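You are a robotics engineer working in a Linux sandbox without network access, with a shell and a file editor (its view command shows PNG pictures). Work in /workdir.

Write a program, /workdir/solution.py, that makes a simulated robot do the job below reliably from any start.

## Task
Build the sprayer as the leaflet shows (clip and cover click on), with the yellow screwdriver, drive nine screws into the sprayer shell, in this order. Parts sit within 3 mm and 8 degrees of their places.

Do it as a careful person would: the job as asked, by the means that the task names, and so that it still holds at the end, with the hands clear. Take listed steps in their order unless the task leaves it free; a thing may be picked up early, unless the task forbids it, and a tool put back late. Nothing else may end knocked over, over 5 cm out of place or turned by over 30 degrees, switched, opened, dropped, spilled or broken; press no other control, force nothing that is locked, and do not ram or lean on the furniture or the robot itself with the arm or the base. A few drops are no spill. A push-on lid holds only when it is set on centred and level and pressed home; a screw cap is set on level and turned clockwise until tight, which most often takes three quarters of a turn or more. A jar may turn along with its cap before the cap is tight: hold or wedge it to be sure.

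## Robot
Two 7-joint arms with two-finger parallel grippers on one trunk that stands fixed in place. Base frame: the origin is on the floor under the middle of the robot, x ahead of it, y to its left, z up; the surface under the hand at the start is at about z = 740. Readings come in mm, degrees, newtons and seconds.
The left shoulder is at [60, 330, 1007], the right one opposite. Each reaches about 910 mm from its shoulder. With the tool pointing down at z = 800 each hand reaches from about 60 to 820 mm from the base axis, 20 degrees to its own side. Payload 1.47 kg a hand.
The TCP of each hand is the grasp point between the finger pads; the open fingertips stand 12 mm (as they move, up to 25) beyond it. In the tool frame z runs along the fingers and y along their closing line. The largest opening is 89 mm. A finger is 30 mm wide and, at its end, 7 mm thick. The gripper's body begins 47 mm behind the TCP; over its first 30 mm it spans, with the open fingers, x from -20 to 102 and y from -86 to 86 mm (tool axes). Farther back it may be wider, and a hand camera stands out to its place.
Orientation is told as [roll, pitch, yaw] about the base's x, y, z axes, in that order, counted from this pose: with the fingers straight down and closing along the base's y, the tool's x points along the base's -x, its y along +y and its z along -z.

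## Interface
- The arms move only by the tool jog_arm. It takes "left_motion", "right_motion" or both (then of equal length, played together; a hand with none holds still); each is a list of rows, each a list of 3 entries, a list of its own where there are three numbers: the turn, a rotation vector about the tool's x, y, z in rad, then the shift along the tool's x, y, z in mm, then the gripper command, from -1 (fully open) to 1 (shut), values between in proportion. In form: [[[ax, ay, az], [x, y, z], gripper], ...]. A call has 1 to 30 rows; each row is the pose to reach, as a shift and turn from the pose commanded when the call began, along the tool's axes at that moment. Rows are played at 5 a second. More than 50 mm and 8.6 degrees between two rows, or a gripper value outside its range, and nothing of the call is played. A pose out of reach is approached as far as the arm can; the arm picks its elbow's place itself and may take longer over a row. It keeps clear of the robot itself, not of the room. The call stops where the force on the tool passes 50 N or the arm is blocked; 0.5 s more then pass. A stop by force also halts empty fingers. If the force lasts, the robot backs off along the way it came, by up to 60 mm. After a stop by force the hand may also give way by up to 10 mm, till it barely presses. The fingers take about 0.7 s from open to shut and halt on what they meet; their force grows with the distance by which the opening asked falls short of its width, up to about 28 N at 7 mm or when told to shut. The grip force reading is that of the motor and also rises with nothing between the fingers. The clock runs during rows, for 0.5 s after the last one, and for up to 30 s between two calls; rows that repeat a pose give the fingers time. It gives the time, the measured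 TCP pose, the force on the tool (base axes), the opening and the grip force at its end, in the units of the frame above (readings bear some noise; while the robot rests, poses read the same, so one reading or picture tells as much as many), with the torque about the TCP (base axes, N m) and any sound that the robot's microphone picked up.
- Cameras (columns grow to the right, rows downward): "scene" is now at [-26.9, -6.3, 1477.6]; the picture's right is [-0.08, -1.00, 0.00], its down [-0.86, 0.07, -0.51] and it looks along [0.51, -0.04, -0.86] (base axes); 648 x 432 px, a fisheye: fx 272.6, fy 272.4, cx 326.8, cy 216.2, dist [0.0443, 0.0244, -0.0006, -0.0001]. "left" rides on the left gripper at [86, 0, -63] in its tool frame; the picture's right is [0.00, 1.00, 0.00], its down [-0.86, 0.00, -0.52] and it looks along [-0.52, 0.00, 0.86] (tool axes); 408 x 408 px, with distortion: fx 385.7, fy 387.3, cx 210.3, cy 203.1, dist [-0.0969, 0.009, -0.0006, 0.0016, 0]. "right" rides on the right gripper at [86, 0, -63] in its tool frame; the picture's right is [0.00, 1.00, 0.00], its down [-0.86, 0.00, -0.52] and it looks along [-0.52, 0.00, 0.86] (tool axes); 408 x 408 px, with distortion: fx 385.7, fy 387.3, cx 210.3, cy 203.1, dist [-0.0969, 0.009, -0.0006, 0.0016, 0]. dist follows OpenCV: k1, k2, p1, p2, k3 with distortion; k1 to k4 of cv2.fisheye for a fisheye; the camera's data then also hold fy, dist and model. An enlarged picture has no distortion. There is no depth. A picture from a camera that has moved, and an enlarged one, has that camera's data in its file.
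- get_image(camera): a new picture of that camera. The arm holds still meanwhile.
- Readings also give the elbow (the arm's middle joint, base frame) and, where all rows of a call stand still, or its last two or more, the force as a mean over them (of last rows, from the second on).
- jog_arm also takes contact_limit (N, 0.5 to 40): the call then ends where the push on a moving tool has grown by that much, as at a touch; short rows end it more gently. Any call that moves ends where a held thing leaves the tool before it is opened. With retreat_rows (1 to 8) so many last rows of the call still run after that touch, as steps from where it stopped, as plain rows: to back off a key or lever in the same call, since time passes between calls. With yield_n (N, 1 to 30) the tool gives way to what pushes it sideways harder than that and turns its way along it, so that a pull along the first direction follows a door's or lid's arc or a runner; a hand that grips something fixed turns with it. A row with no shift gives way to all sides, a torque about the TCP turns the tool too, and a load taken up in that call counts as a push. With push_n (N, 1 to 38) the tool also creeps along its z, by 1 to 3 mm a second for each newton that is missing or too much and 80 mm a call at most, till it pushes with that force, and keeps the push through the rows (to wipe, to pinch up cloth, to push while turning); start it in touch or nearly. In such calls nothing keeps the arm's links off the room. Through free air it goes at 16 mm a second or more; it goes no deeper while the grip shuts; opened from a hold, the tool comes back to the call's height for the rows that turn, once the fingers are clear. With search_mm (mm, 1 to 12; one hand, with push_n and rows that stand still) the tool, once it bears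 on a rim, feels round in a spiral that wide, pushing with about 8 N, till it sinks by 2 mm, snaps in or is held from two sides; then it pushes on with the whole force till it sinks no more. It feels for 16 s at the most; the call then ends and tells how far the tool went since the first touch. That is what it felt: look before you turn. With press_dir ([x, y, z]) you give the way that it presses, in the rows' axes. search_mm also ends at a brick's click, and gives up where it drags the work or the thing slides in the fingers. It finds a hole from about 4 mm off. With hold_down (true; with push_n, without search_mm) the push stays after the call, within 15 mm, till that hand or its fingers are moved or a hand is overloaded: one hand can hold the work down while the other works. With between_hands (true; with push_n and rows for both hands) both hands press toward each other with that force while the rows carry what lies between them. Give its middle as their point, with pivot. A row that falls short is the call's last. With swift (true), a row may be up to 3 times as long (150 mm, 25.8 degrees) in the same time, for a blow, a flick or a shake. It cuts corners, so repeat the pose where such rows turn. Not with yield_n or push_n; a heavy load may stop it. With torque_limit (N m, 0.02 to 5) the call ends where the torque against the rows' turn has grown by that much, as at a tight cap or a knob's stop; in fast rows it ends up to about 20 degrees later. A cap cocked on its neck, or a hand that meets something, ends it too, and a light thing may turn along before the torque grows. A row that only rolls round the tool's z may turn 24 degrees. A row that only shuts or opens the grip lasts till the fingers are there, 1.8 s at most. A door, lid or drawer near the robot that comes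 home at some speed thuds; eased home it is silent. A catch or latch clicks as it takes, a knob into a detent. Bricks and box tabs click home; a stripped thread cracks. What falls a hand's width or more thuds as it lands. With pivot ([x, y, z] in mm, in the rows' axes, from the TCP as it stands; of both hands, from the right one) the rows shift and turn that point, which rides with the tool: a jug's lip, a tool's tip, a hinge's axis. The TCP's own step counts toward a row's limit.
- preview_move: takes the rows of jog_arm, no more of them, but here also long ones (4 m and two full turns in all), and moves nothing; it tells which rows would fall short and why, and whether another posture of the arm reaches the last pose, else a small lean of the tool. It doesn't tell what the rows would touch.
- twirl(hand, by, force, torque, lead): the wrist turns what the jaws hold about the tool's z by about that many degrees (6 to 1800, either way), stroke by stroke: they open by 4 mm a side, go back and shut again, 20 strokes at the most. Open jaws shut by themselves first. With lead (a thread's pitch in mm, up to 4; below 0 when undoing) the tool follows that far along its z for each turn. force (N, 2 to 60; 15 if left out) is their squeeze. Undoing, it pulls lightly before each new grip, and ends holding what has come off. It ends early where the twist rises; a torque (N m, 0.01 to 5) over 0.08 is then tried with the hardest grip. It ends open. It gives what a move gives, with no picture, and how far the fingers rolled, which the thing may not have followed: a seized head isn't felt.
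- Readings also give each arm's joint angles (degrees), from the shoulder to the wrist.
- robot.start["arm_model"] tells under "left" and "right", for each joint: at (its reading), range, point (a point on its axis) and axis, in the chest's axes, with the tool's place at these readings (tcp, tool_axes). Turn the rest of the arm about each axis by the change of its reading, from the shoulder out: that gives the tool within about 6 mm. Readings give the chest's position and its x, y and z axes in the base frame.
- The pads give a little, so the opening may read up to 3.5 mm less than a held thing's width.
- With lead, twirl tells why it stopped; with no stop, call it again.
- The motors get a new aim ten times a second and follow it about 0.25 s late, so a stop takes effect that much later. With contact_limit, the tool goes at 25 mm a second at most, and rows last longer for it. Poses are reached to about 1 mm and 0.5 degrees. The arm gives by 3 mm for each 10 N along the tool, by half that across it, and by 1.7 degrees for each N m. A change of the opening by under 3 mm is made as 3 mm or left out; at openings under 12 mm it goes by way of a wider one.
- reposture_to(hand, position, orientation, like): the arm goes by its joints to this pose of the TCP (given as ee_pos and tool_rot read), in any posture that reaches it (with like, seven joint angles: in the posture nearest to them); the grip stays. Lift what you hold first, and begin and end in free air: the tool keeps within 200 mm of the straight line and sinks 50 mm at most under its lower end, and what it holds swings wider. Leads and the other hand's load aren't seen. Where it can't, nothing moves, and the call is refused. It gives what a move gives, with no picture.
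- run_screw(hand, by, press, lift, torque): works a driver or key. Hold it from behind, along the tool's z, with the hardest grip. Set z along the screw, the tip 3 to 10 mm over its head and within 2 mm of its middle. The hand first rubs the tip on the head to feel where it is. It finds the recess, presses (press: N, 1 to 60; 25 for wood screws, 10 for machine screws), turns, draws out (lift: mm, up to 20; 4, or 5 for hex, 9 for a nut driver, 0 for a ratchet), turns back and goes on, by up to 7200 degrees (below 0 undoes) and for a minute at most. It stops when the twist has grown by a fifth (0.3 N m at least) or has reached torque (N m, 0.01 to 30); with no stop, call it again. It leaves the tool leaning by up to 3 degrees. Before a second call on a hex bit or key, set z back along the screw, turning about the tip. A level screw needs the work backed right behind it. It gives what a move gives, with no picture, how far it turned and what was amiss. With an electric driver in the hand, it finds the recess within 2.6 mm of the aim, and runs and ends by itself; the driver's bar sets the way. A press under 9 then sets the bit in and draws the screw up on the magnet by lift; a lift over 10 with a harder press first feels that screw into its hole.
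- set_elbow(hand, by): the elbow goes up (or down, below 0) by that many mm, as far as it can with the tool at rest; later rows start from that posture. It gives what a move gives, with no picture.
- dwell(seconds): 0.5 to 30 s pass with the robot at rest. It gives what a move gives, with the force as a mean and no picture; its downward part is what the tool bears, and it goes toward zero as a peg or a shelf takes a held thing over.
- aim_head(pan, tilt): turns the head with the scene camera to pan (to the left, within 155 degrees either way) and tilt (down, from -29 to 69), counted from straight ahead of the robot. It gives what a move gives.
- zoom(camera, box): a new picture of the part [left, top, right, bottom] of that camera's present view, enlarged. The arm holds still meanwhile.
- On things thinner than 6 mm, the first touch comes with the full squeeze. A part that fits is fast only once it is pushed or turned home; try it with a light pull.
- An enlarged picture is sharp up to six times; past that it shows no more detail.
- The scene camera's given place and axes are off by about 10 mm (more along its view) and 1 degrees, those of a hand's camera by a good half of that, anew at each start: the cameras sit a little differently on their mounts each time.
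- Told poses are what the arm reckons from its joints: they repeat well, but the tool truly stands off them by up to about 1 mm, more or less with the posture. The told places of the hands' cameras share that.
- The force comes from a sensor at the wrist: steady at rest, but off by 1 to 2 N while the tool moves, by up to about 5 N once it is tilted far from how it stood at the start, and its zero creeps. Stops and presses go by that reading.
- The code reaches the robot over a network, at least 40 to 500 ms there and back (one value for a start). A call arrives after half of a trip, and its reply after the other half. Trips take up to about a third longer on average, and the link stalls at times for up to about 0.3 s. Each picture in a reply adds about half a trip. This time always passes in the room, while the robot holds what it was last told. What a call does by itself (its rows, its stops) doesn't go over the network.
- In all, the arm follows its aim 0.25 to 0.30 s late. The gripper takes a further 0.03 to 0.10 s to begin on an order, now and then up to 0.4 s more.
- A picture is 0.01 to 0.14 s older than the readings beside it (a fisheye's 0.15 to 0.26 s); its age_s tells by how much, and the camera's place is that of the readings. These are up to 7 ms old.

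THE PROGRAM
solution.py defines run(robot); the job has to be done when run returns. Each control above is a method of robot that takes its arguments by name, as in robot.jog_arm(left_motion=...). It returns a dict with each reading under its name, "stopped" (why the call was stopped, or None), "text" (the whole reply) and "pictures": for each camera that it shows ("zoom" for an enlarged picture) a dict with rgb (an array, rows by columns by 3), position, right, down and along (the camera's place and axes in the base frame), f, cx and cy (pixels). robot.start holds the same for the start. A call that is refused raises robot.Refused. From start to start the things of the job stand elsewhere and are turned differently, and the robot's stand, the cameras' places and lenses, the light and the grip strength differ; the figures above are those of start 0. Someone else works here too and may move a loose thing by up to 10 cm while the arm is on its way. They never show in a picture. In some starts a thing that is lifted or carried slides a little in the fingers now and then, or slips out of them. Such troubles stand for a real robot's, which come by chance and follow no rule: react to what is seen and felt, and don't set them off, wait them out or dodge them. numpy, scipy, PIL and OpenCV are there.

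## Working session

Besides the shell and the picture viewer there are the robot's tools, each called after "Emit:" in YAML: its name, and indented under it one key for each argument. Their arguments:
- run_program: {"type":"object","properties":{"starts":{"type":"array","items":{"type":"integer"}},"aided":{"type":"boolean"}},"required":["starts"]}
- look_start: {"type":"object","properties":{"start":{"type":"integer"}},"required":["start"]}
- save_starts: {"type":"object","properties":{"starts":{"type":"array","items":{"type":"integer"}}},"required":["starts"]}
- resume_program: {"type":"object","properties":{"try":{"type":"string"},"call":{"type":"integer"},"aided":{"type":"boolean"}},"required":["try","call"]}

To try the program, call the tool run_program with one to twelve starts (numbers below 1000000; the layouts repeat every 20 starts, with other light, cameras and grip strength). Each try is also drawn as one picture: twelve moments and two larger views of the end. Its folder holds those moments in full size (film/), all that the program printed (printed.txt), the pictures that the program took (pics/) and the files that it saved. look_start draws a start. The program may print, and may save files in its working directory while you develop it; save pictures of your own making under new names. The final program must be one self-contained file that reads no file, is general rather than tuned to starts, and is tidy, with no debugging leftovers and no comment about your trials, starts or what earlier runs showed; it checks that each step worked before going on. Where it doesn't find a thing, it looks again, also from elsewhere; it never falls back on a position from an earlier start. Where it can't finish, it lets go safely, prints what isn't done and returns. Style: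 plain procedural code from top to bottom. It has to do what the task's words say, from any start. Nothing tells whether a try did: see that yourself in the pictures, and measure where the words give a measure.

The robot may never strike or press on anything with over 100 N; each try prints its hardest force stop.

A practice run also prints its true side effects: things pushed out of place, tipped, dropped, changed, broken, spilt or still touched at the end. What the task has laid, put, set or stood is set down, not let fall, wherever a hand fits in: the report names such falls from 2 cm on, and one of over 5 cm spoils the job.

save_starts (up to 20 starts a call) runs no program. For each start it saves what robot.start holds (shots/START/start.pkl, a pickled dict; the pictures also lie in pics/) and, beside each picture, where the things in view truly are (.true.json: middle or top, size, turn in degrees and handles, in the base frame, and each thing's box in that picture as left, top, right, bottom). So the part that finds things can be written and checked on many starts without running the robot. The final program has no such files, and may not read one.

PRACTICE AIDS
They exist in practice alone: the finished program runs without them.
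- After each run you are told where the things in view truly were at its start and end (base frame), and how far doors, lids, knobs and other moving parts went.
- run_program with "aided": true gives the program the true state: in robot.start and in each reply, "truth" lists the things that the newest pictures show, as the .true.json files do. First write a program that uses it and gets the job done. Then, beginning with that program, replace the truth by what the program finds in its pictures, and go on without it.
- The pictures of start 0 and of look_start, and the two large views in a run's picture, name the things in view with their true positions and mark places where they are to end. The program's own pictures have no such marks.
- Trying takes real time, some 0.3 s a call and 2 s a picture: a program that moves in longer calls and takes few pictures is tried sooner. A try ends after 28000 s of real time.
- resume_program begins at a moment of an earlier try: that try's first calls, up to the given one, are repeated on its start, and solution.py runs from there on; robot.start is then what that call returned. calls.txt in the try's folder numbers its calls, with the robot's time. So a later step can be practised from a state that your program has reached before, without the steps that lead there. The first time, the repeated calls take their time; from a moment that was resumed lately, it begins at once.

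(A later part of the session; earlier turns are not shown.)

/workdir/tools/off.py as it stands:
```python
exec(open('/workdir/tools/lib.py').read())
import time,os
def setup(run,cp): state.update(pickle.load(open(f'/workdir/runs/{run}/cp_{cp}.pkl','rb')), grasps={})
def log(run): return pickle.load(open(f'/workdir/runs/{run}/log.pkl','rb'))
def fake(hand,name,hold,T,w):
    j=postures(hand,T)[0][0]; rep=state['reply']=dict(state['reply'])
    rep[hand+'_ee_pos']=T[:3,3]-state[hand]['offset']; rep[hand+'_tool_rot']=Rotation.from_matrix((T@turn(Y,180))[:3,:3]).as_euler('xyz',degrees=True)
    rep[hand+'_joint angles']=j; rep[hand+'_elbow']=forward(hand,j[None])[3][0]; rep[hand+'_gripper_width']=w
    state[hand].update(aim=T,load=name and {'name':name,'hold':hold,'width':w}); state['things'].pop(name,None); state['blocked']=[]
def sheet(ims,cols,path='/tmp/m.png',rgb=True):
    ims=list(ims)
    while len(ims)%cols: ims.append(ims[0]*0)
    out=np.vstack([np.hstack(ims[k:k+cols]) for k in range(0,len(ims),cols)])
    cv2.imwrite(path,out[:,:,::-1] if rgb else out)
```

```bash
cd /workdir && sed -n '/===== black/,/===== red/p' runs/059_start439/out.txt | grep -v "fits\|anchor\|   home" | cut -c1-200
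```

```text
===== black 674.2 94.54
inspect black left 1.63 [454.78, 213.87, 762.31] [-81.09, -0.31, 0.23] moved [1.18, 0.4] ground [0.28, 0.39] 
 plan black left True 3.14 16 0.0 hold [0.0, 12.0, 30.3] [0.0, -0.0, -1.0] tool z [-0.0, -0.0, -1.0] goal [537.13, -24.72, 777.05] [-0.0, -0.0, 1.0]
  hover 1.83 [-1.47, 0.35, 0.0] 0.0
   lower 5 False off [0.21, -0.26, -0.02] F [-0.6, 0.6, 0.8]
  width 15.8 16 27.6 [-0.6, 0.8, 1.1]
   glance black moved 0.91 share 0.92 None [0.01, -0.84, 0.16] w 15.8
   glance black moved 0.18 share 0.87 0.92 [-0.63, -0.04, 0.52] w 15.8
   lower 7 False off [-0.15, -0.55, 2.58] F [-1.4, 1.7, 4.1]
   placed black 0 -0.42 [-0.1, -0.53, -0.44]
      > stopped in row 3 (left hand): the held thing left the tool; the commanded pose is now the measured one HEARD None
TROUBLE the left hand was stopped as it rose 712.0 
   tumbled 1.18 against 0.44
inspect black left 1.13 [547.38, -27.36, 788.75] [-120.79, 25.14, -173.56] moved [16.09, 167.51] ground [0.0, 0.0] 
   tumbled 1.21 against 1.03
inspect black right 1.16 [540.04, -16.28, 814.15] [-4.83, 16.39, 173.48] moved [28.67, 121.14] ground [0.0, 0.0] 
 plan black left False 26.37 16 0.0 hold [0.0, -22.54, -15.04] [0.0, 0.5, 0.87] tool z [-0.28, -0.57, -0.77] goal [424.0, 36.0, 742.5] [0.0, -1.0, 0.0]
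  hover 0.49 [-2.87, -0.95, 0.0] 0.0
TROUBLE the black has moved 789.1 
   tumbled 1.17 against 1.28
inspect black right 1.28 [539.98, -15.19, 817.1] [-3.54, 14.62, 173.66] moved [3.15, 2.16] ground [0.0, 0.0] 
 plan black left False 26.29 16 0.0 hold [0.0, -22.54, -15.04] [0.0, 0.5, 0.87] tool z [-0.24, -0.58, -0.78] goal [424.0, 36.0, 742.5] [0.0, -1.0, 0.0]
  hover 0.34 [-2.36, -0.58, 0.0] 0.0
TROUBLE the black has moved 847.2 
reposture right [80.1, 34.2, -49.7, 91.8, 14.3, 66.4, -90.1] [44.93, 25.02, -4.25, 91.94, -11.06, 65.85, -74.1] [521.45, 19.22, 918.79]
   -> [43.8, 24.7, -2.9, 92.3, -11.7, 65.7, -73.8] (np.float64(0.4394942627068605), np.float64(0.1397406933989289))
   tumbled 1.16 against 1.19
inspect black right 1.19 [538.25, -50.21, 761.46] [65.15, 2.12, -0.03] moved [65.77, 175.78] ground [0.0, 0.0] 
   tumbled 1.3 against 1.17
inspect black right 1.25 [545.4, -52.5, 780.11] [-174.89, -0.24, -162.2] moved [20.11, 172.72] ground [0.0, 0.0] 
 plan black left False 25.4 16 0.0 hold [0.0, -22.94, -21.74] [0.0, 0.5, 0.87] tool z [-0.02, 0.21, -0.98] goal [424.0, 36.0, 742.5] [0.0, -1.0, 0.0]
  hover 0.13 [-1.06, 2.48, 0.0] 0.0
TROUBLE the black has moved 918.4 
   tumbled 1.33 against 1.02
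inspect black right 1.28 [548.65, -38.17, 789.96] [-19.13, -23.72, 170.52] moved [17.68, 151.32] ground [0.0, 0.0] 
   tumbled 1.18 against 1.12
inspect black right 1.13 [541.36, -25.4, 809.67] [-88.93, -4.93, -9.7] moved [24.59, 163.54] ground [0.0, 0.0] 
 plan black left True 3.35 16 0.0 hold [0.0, -8.39, 30.3] [0.0, 0.17, -0.98] tool z [0.01, -0.09, -1.0] goal [537.13, -24.72, 777.05] [0.0, 0.0, 1.0]
  hover 0.96 [1.39, -0.05, 0.0] 0.0
   lower 5 False off [1.43, 1.04, -0.22] F [-0.5, 0.4, 1.3]
  width 0.0 16 22.1 [-0.4, 1.2, 1.2]
TROUBLE the fingers missed the black 969.4 
reposture left [161.9, -53.9, -101.5, 90.6, -51.8, 75.9, -113.9] [33.77, 23.93, 1.45, 93.73, 3.65, 59.3, -145.66] [540.12, -22.08, 921.23]
   -> [31.8, 24.0, 3.7, 94.0, 2.7, 59.0, -145.4] (np.float64(0.27977695783824647), np.float64(0.2543705076204737))
   tumbled 1.35 against 0.85
inspect black left 1.3 [541.61, -24.67, 793.66] [95.19, -4.57, -9.5] moved [16.03, 175.86] ground [0.0, 0.0] 
   tumbled 1.38 against 1.37
inspect black left 1.37 [541.34, -24.22, 792.43] [93.96, -3.56, -2.29] moved [1.33, 7.3] ground [0.0, 0.0] 
 plan black left True 3.28 16 0.0 hold [0.0, 12.0, 30.3] [0.0, -0.0, -1.0] tool z [0.04, 0.06, -1.0] goal [537.13, -24.72, 777.05] [-0.0, -0.0, 1.0]
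  hover 1.42 [-0.73, -0.16, -0.0] 0.0
   lower 5 False off [0.2, -0.14, 1.44] F [-1.0, 0.5, 3.1]
  width 17.6 16 28.0 [-3.0, 6.3, 6.3]
TROUBLE the fingers missed the black 1023.2 
   tumbled 1.45 against 1.24
inspect black left 1.4 [538.82, -25.54, 793.13] [90.47, -0.66, 11.78] moved [2.92, 14.66] ground [0.0, 0.0] 
 plan black left True 3.16 16 0.0 hold [0.0, 8.39, 30.3] [0.0, -0.17, -0.98] tool z [-0.03, 0.01, -1.0] goal [537.13, -24.72, 777.05] [-0.0, -0.0, 1.0]
  hover 1.48 [-1.12, 0.48, -0.0] 0.0
   lower 5 False off [-0.01, -0.25, 0.21] F [-0.6, 0.3, 0.5]
  width 16.9 16 28.0 [-1.5, 4.0, 1.6]
   glance black moved 1.59 share 0.53 None [-0.95, -0.06, -0.87] w 16.9
      > stopped in row 5 (left hand): the held thing left the tool; the commanded pose is now the measured one HEARD None
TROUBLE the left hand was stopped on its way: stopped in row 5 (left hand): the held thing left the tool; the commanded pose is now the measured one 1061.1 
   watcher blocked True
   watch cost 7.91 3
   watch black 0.33 slid 3.28 [0.72, -0.33, -0.1] [-0.16, 15.21, -0.62]  [534.93, -24.9, 834.66] [534.22, -25.25, 834.78]
   glance black moved 0.84 share 0.47 0.53 [-0.4, -0.18, -0.37] w 17.6
   lower 3.5 True off [-0.32, 0.55, 28.12] F [-0.9, 0.4, 1.3]
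   placed black 0 18.12 [-0.32, 0.46, 18.12]
   watcher blocked True
   watch cost 8.0 3
   watch black 0.32 slid 1.8 [-0.71, -1.07, 1.25] [0.49, -1.84, 0.44]  [537.33, -26.39, 833.26] [538.02, -27.44, 831.98]
   glance black moved 1.07 share 0.35 0.47 [-0.03, -0.0, -0.58] w 17.6
   lower 3.5 True off [0.48, 0.55, 27.12] F [-0.6, 0.9, 0.4]
   placed black 1 17.12 [0.48, 0.52, 17.12]
   glance black moved 0.5 share 0.51 0.35 [0.35, -0.1, -0.37] w 17.6
   lower 3.5 True off [0.58, 0.35, 21.72] F [-0.6, 0.6, 0.9]
   placed black 2 11.72 [0.47, 1.38, 11.72]
   tumbled 1.75 against 0.97
inspect black right 1.7 [541.38, -26.61, 800.22] [-106.99, -20.26, -44.23] moved [6.36, 154.88] ground [0.0, 0.0] 
 plan black left True 5.22 16 0.0 hold [0.0, -11.39, 31.29] [0.0, 0.34, -0.94] tool z [-0.48, -0.18, -0.86] goal [537.13, -24.72, 777.05] [0.0, 0.0, 1.0]
  hover 1.68 [-1.17, 0.87, 0.0] 0.0
   lower 5 False off [0.51, 0.21, 0.01] F [-0.6, 0.4, 0.9]
  width 15.8 16 28.1 [-0.6, 0.6, 1.3]
   glance black moved 0.46 share 0.88 None [0.1, -0.15, -0.22] w 15.8
   glance black moved 1.23 share 0.83 0.88 [0.32, 0.75, 0.8] w 15.8
   watcher blocked True
   watcher blocked True
   watch cost 5.55 2
   watch black 0.83 slid 1.09 [-0.26, 0.65, -0.17] [-1.72, -3.85, -1.51]  [537.47, -24.88, 817.25] [537.77, -24.23, 817.32]
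   glance black moved 1.33 share 0.9 0.83 [0.38, 0.48, 0.73] w 15.8
   lower 7 True off [0.42, 0.42, 28.02] F [-0.1, -0.3, 0.8]
   placed black 0 25.02 [0.39, 0.59, 25.03]
   watcher blocked True
   watcher blocked True
   watch cost 5.42 2
   watch black 0.8 slid 1.18 [0.17, -0.35, -0.93] [1.96, -2.43, 0.18]  [536.98, -23.21, 816.76] [537.17, -23.55, 817.69]
   glance black moved 1.2 share 0.99 0.9 [0.59, 0.04, 0.4] w 15.8
   lower 7 True off [-0.5, 0.27, 17.78] F [-0.7, 1.0, 2.2]
   placed black 1 14.78 [-0.63, 0.35, 14.84]
   glance black moved 0.92 share 0.98 0.99 [0.4, -0.3, 0.29] w 15.8
   lower 7 True off [0.0, -0.53, 17.58] F [0.3, -0.1, 0.8]
   placed black 2 14.58 [0.03, 0.36, 14.57]
   glance black moved 0.46 share 0.98 0.98 [0.38, 0.1, -0.36] w 15.8
   lower 7 True off [0.3, 0.17, 17.78] F [-0.4, 0.5, 1.1]
   placed black 3 14.78 [0.27, -0.68, 14.8]
   glance black moved 0.35 share 0.98 0.98 [-0.14, 0.25, 0.39] w 15.8
   lower 7 True off [-0.38, -0.08, 17.48] F [-0.2, 0.4, 1.4]
   placed black 4 14.48 [0.48, -0.61, 14.45]
   glance black moved 0.69 share 0.99 0.98 [0.14, -0.11, 0.55] w 15.8
   lower 7 True off [-0.12, -0.58, 25.68] F [-0.6, 0.6, 1.7]
   placed black 5 22.68 [-0.82, -0.21, 22.65]
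   glance black moved 0.68 share 0.98 0.99 [-0.35, -0.19, -0.46] w 15.8
   lower 7 True off [0.32, -0.18, 17.68] F [0.1, -0.2, 1.5]
   placed black 6 14.68 [1.07, 0.25, 14.69]
   glance black moved 0.69 share 0.99 0.98 [0.49, -0.08, 0.43] w 15.8
   lower 7 True off [-0.22, -0.08, 25.58] F [-0.9, 0.1, 1.3]
   placed black 7 22.58 [-1.03, -0.55, 22.59]
   watcher blocked True
   watcher blocked True
   watcher blocked True
   watch cost 5.5 2
   watch black 0.83 slid 1.28 [0.86, -0.15, 0.62] [0.28, 5.56, -0.9]  [536.31, -24.83, 817.25] [535.27, -24.96, 817.04]
   glance black moved 1.45 share 1.0 0.99 [0.55, 0.12, 0.51] w 15.8
   lower 7 True off [0.49, -0.55, 17.77] F [0.0, 0.5, 1.0]
   placed black 8 14.77 [0.51, -0.52, 14.76]
   glance black moved 0.96 share 0.97 1.0 [0.03, -0.56, 0.09] w 15.8
   lower 7 True off [0.39, -0.95, 17.97] F [0.3, -1.3, 1.5]
   placed black 9 14.97 [0.47, 0.87, 14.94]
   glance black moved 1.32 share 0.85 0.97 [-0.53, 0.0, -0.77] w 15.8
   watcher blocked True
   watcher blocked True
   watch cost 5.56 2
   watch black 0.58 slid 1.79 [-1.09, -0.36, 1.36] [0.02, -0.87, -1.12]  [537.35, -24.14, 817.91] [537.9, -24.52, 816.26]
   glance black moved 0.65 share 0.96 0.85 [-0.07, -0.17, 0.39] w 15.8
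   lower 7 True off [0.69, 0.85, 24.87] F [-1.2, 2.1, 0.5]
   placed black 10 21.87 [0.66, -0.81, 21.88]
   glance black moved 0.29 share 0.99 0.96 [-0.17, 0.08, -0.11] w 15.8
   lower 7 True off [0.73, 0.14, 25.07] F [-0.1, 1.3, 1.0]
   placed black 11 22.07 [2.2, -0.84, 22.1]
   glance black moved 0.3 share 0.99 0.99 [0.19, 0.01, 0.16] w 15.8
   lower 7 True off [-0.25, -0.55, 17.87] F [0.0, -0.3, -0.2]
   placed black 12 14.87 [-1.68, 0.34, 14.82]
   glance black moved 0.64 share 0.99 0.99 [0.89, -0.13, -0.42] w 15.8
   lower 7 False off [-0.17, -0.26, 1.87] F [-1.2, 0.8, 4.1]
   placed black 13 -1.13 [1.36, 0.74, -1.12]
reposture left [7.9, 56.8, 48.1, 58.0, -24.9, 93.5, -134.9] [30.15, 48.26, 2.93, 58.26, 8.04, 90.89, -150.4] [550.16, -24.03, 885.7]
   -> [30.0, 48.0, 3.1, 59.0, 8.0, 90.3, -150.3] (np.float64(0.3681674456745991), np.float64(0.30949977439630316))
 seated black left 1.75 [-0.19, -0.54, 0.03] [0.28, -0.02, 0.34]
CHECKPOINT red 754 1407.0
===== red 1407.0 322.2
```

```bash
cd /workdir && cat > /tmp/w3.py <<'E'
exec(open('/workdir/tools/off.py').read())
L=log('059_start430'); D=[v for v in L if v.get('tag')=='down']
ims=[cv2.resize(D[k]['rgb'],(250,250),interpolation=cv2.INTER_AREA) for k in (len(D)-25,len(D)-16,len(D)-7,len(D)-8,len(D)-6,len(D)-5)]
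L=log('059_start439'); B=[(i,v) for i,v in enumerate(L) if v.get('tag')=='black' and 'rgb' in v]
for i,v in B[:24]:
    im=cv2.resize(v['rgb'],(250,250),interpolation=cv2.INTER_AREA); cv2.putText(im,f"{i} w{v['hands'][v['camera']][1]:.1f}",(2,14),0,0.5,(255,255,0),1); ims.append(im)
sheet(ims,6)
E
python /tmp/w3.py; awk '$2>700 && $2<722' runs/059_start439/calls.txt | tr '\n' ';'; grep -n "def opened" -A5 src/*.py; for f in runs/0[45]*_start*/out.txt; do grep -B3 "stopped as it rose" $f | grep -E "placed|glance|width" | tail -1 | cut -c1-70 | sed "s|^|$(basename $(dirname $f)) |"; done
```

```text
420 700.3 s jog_arm;421 701.5 s jog_arm;422 701.7 s zoom;423 703.0 s jog_arm;424 705.6 s jog_arm;425 705.8 s zoom;426 706.9 s jog_arm;427 708.9 s jog_arm;428 710.6 s jog_arm;429 712.0 s jog_arm;430 713.0 s jog_arm;431 717.0 s jog_arm;432 721.0 s jog_arm;433 721.2 s zoom;src/60_plan.py:46:def opened(width, margin):
src/60_plan.py-47-    return max(width + 2 * margin, 13)
src/60_plan.py-48-
src/60_plan.py-49-
src/60_plan.py-50-def finger_costs(name, pose, family, seating):
src/60_plan.py-51-    """The cost of each grasp of a thing at a pose for want of room, and by how much it must be let go too high."""
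058_start413    glance green moved 0.92 share 0.71 None [0.27, 0.63, -0.04] w 1.6
059_start434    glance green moved 0.78 share 0.66 None [-0.11, 0.47, -0.27] w 1.7
059_start438    glance lamp moved 0.49 share 0.93 None [-0.38, -0.13, -0.04] w 1.7
059_start439    placed black 0 -0.42 [-0.1, -0.53, -0.44]
```

View /tmp/m.png

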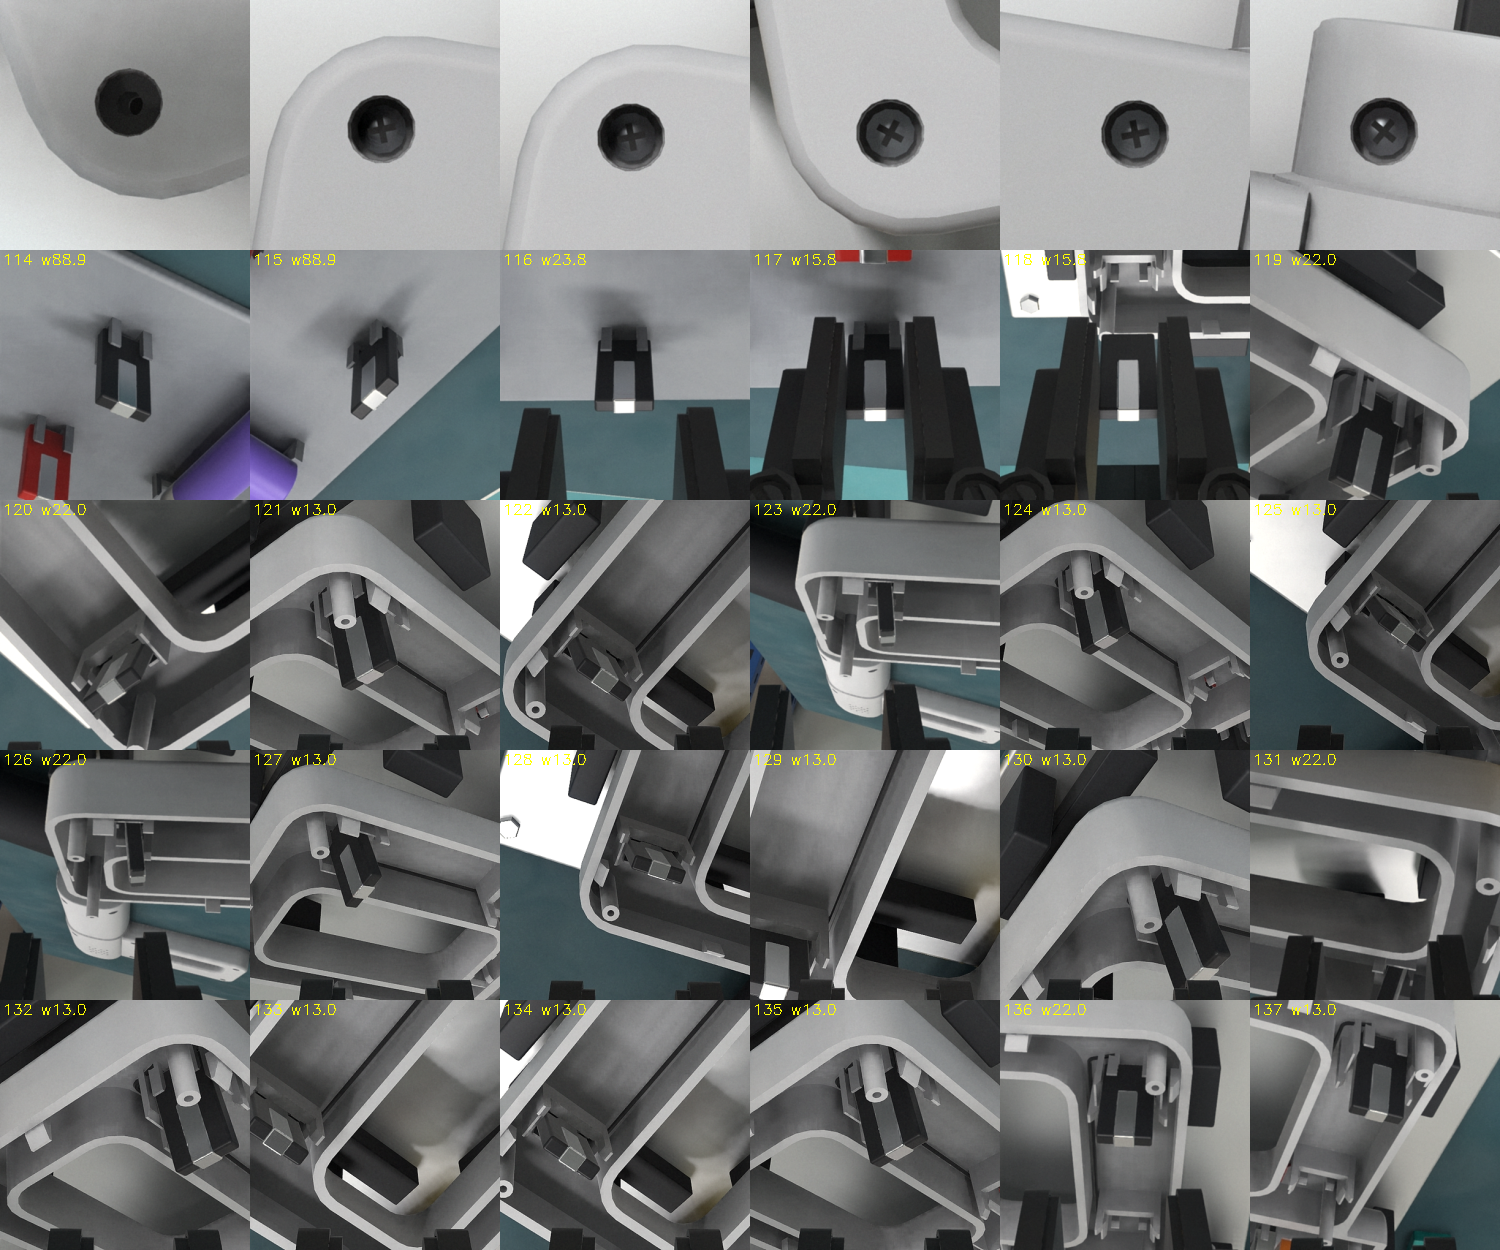

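```bash
cd /workdir && cp solution.py /tmp/dev_059.py && cat > solution.py <<'E'
import numpy as np
def show(tag, r):
    print(tag, r['t'], 'pos', r['left_ee_pos'], 'w', r['left_gripper_width'], 'g', r['left_grip_force'], 'F', r['left_wrist_force'], r['stopped'])
def run(robot):
    show('start', robot.start)
    robot.zoom(camera='left', box=[110, 150, 310, 350])
    g = 1 - 21 / 44.4
    show('open', robot.jog_arm(left_motion=[[[0, 0, 0], [0, 0, 0], g]]))
    robot.zoom(camera='left', box=[110, 150, 310, 350])
    for k in range(4):
        show('up', robot.jog_arm(left_motion=[[[0, 0, 0], [0, 0, -5], g]]))
        robot.zoom(camera='left', box=[110, 150, 310, 350])
E
python - <<'E'
import glob,re,numpy as np
c=[]
for f in sorted(glob.glob('/workdir/runs/0[345]*_start*/out.txt')):
    v=[float(l.split()[3]) for l in open(f) if l.startswith('  screw contrast')]
    if len(v)>=18: c.append((f.split('/')[-2],v[:9],v[-9:]))
e=np.concatenate([x[1] for x in c]); s=np.concatenate([x[2] for x in c])
print(len(c),'empty top',np.sort(e)[-6:].round(2),'screwed bottom',np.sort(s)[:8].round(2))
E
```

```text
84 empty top [0.07 0.07 0.07 0.07 0.07 0.07] screwed bottom [-0.07 -0.05 -0.04 -0.03 -0.02 -0.02 -0.02 -0.01]
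```

Emit:
resume_program:
  try: "059_start439"
  call: 427

```text
start 439: the program ran to its end; ended at 716 s after 11 calls; force stops 0; side effects: spr shell is still touched; picture: runs/060_start439/film.png
truly, at the start (base frame, mm): pump motor middle [610.0, 285.0, 760.0], turned -92.0 degrees; pump head middle [780.0, 76.0, 753.0], turned 72.0 degrees; green circuit board middle [629.0, 150.0, 763.0], turned -81.0 degrees; line filter middle [544.0, 275.0, 758.0], turned -92.0 degrees; brass jet middle [555.0, 205.0, 755.0], turned 100.0 degrees; blue lamp board middle [566.0, 136.0, 761.0], turned -81.0 degrees; red contact middle [504.0, 222.0, 762.0], turned -81.0 degrees; black contact middle [454.0, 214.0, 762.0], turned -81.0 degrees; sprayer cell middle [469.0, 273.0, 757.0], turned -81.0 degrees; teal micro switch middle [678.0, 51.0, 743.0], turned 8.0 degrees; orange motor clip middle [420.0, -31.0, 746.0], turned -33.0 degrees; sprayer cover middle [553.0, -383.0, 753.0], turned 89.0 degrees; yellow screwdriver middle [432.0, -108.0, 760.0], turned 84.0 degrees; sprayer shell middle [603.0, -100.0, 771.0], turned -90.0 degrees; grey parts board middle [544.0, 206.0, 749.0], turned -81.0 degrees
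truly, at the end (base frame, mm): pump motor middle [663.0, -24.0, 778.0], turned -180.0 degrees; pump head middle [662.0, -59.0, 778.0], turned -90.0 degrees; green circuit board middle [661.0, -98.0, 778.0], turned -90.0 degrees; line filter middle [663.0, -139.0, 778.0], turned -180.0 degrees; brass jet middle [663.0, -184.0, 778.0], turned 180.0 degrees; blue lamp board middle [663.0, -190.0, 781.0], turned -90.0 degrees; red contact middle [504.0, 222.0, 762.0], turned -81.0 degrees; black contact middle [539.0, -25.0, 793.0], turned -90.0 degrees; sprayer cell middle [469.0, 273.0, 757.0], turned -81.0 degrees; teal micro switch middle [678.0, 51.0, 743.0], turned 8.0 degrees; sprayer cover middle [553.0, -383.0, 753.0], turned 89.0 degrees; yellow screwdriver middle [432.0, -108.0, 760.0], turned 84.0 degrees; sprayer shell middle [602.0, -100.0, 779.0], turned -90.0 degrees; grey parts board middle [544.0, 206.0, 749.0], turned -81.0 degrees; leaflet middle [955.0, 41.0, 873.0], turned -89.0 degrees
start 708.9 pos [549.1, -24.4, 805.1] w 15.8 g 28.2 F [-1.4, 1.7, 4.1] None
open 710.4 pos [549.3, -24.0, 803.5] w 21.6 g 10.3 F [-1.2, 1.3, 3.0] None
up 711.7 pos [549.1, -23.9, 807.2] w 23.0 g 5.2 F [-0.4, 0.6, -0.7] None
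up 713.0 pos [549.7, -23.8, 811.4] w 23.0 g 4.6 F [2.1, -0.4, -2.1] None
up 714.2 pos [550.1, -23.9, 816.4] w 22.3 g 4.2 F [3.8, -1.2, -3.4] None
up 715.8 pos [548.9, -23.6, 822.8] w 20.9 g 0.0 F [-0.3, 1.0, 0.1] stopped in row 1 (left hand): the held thing left the tool; the commanded pose is now the measured one
```

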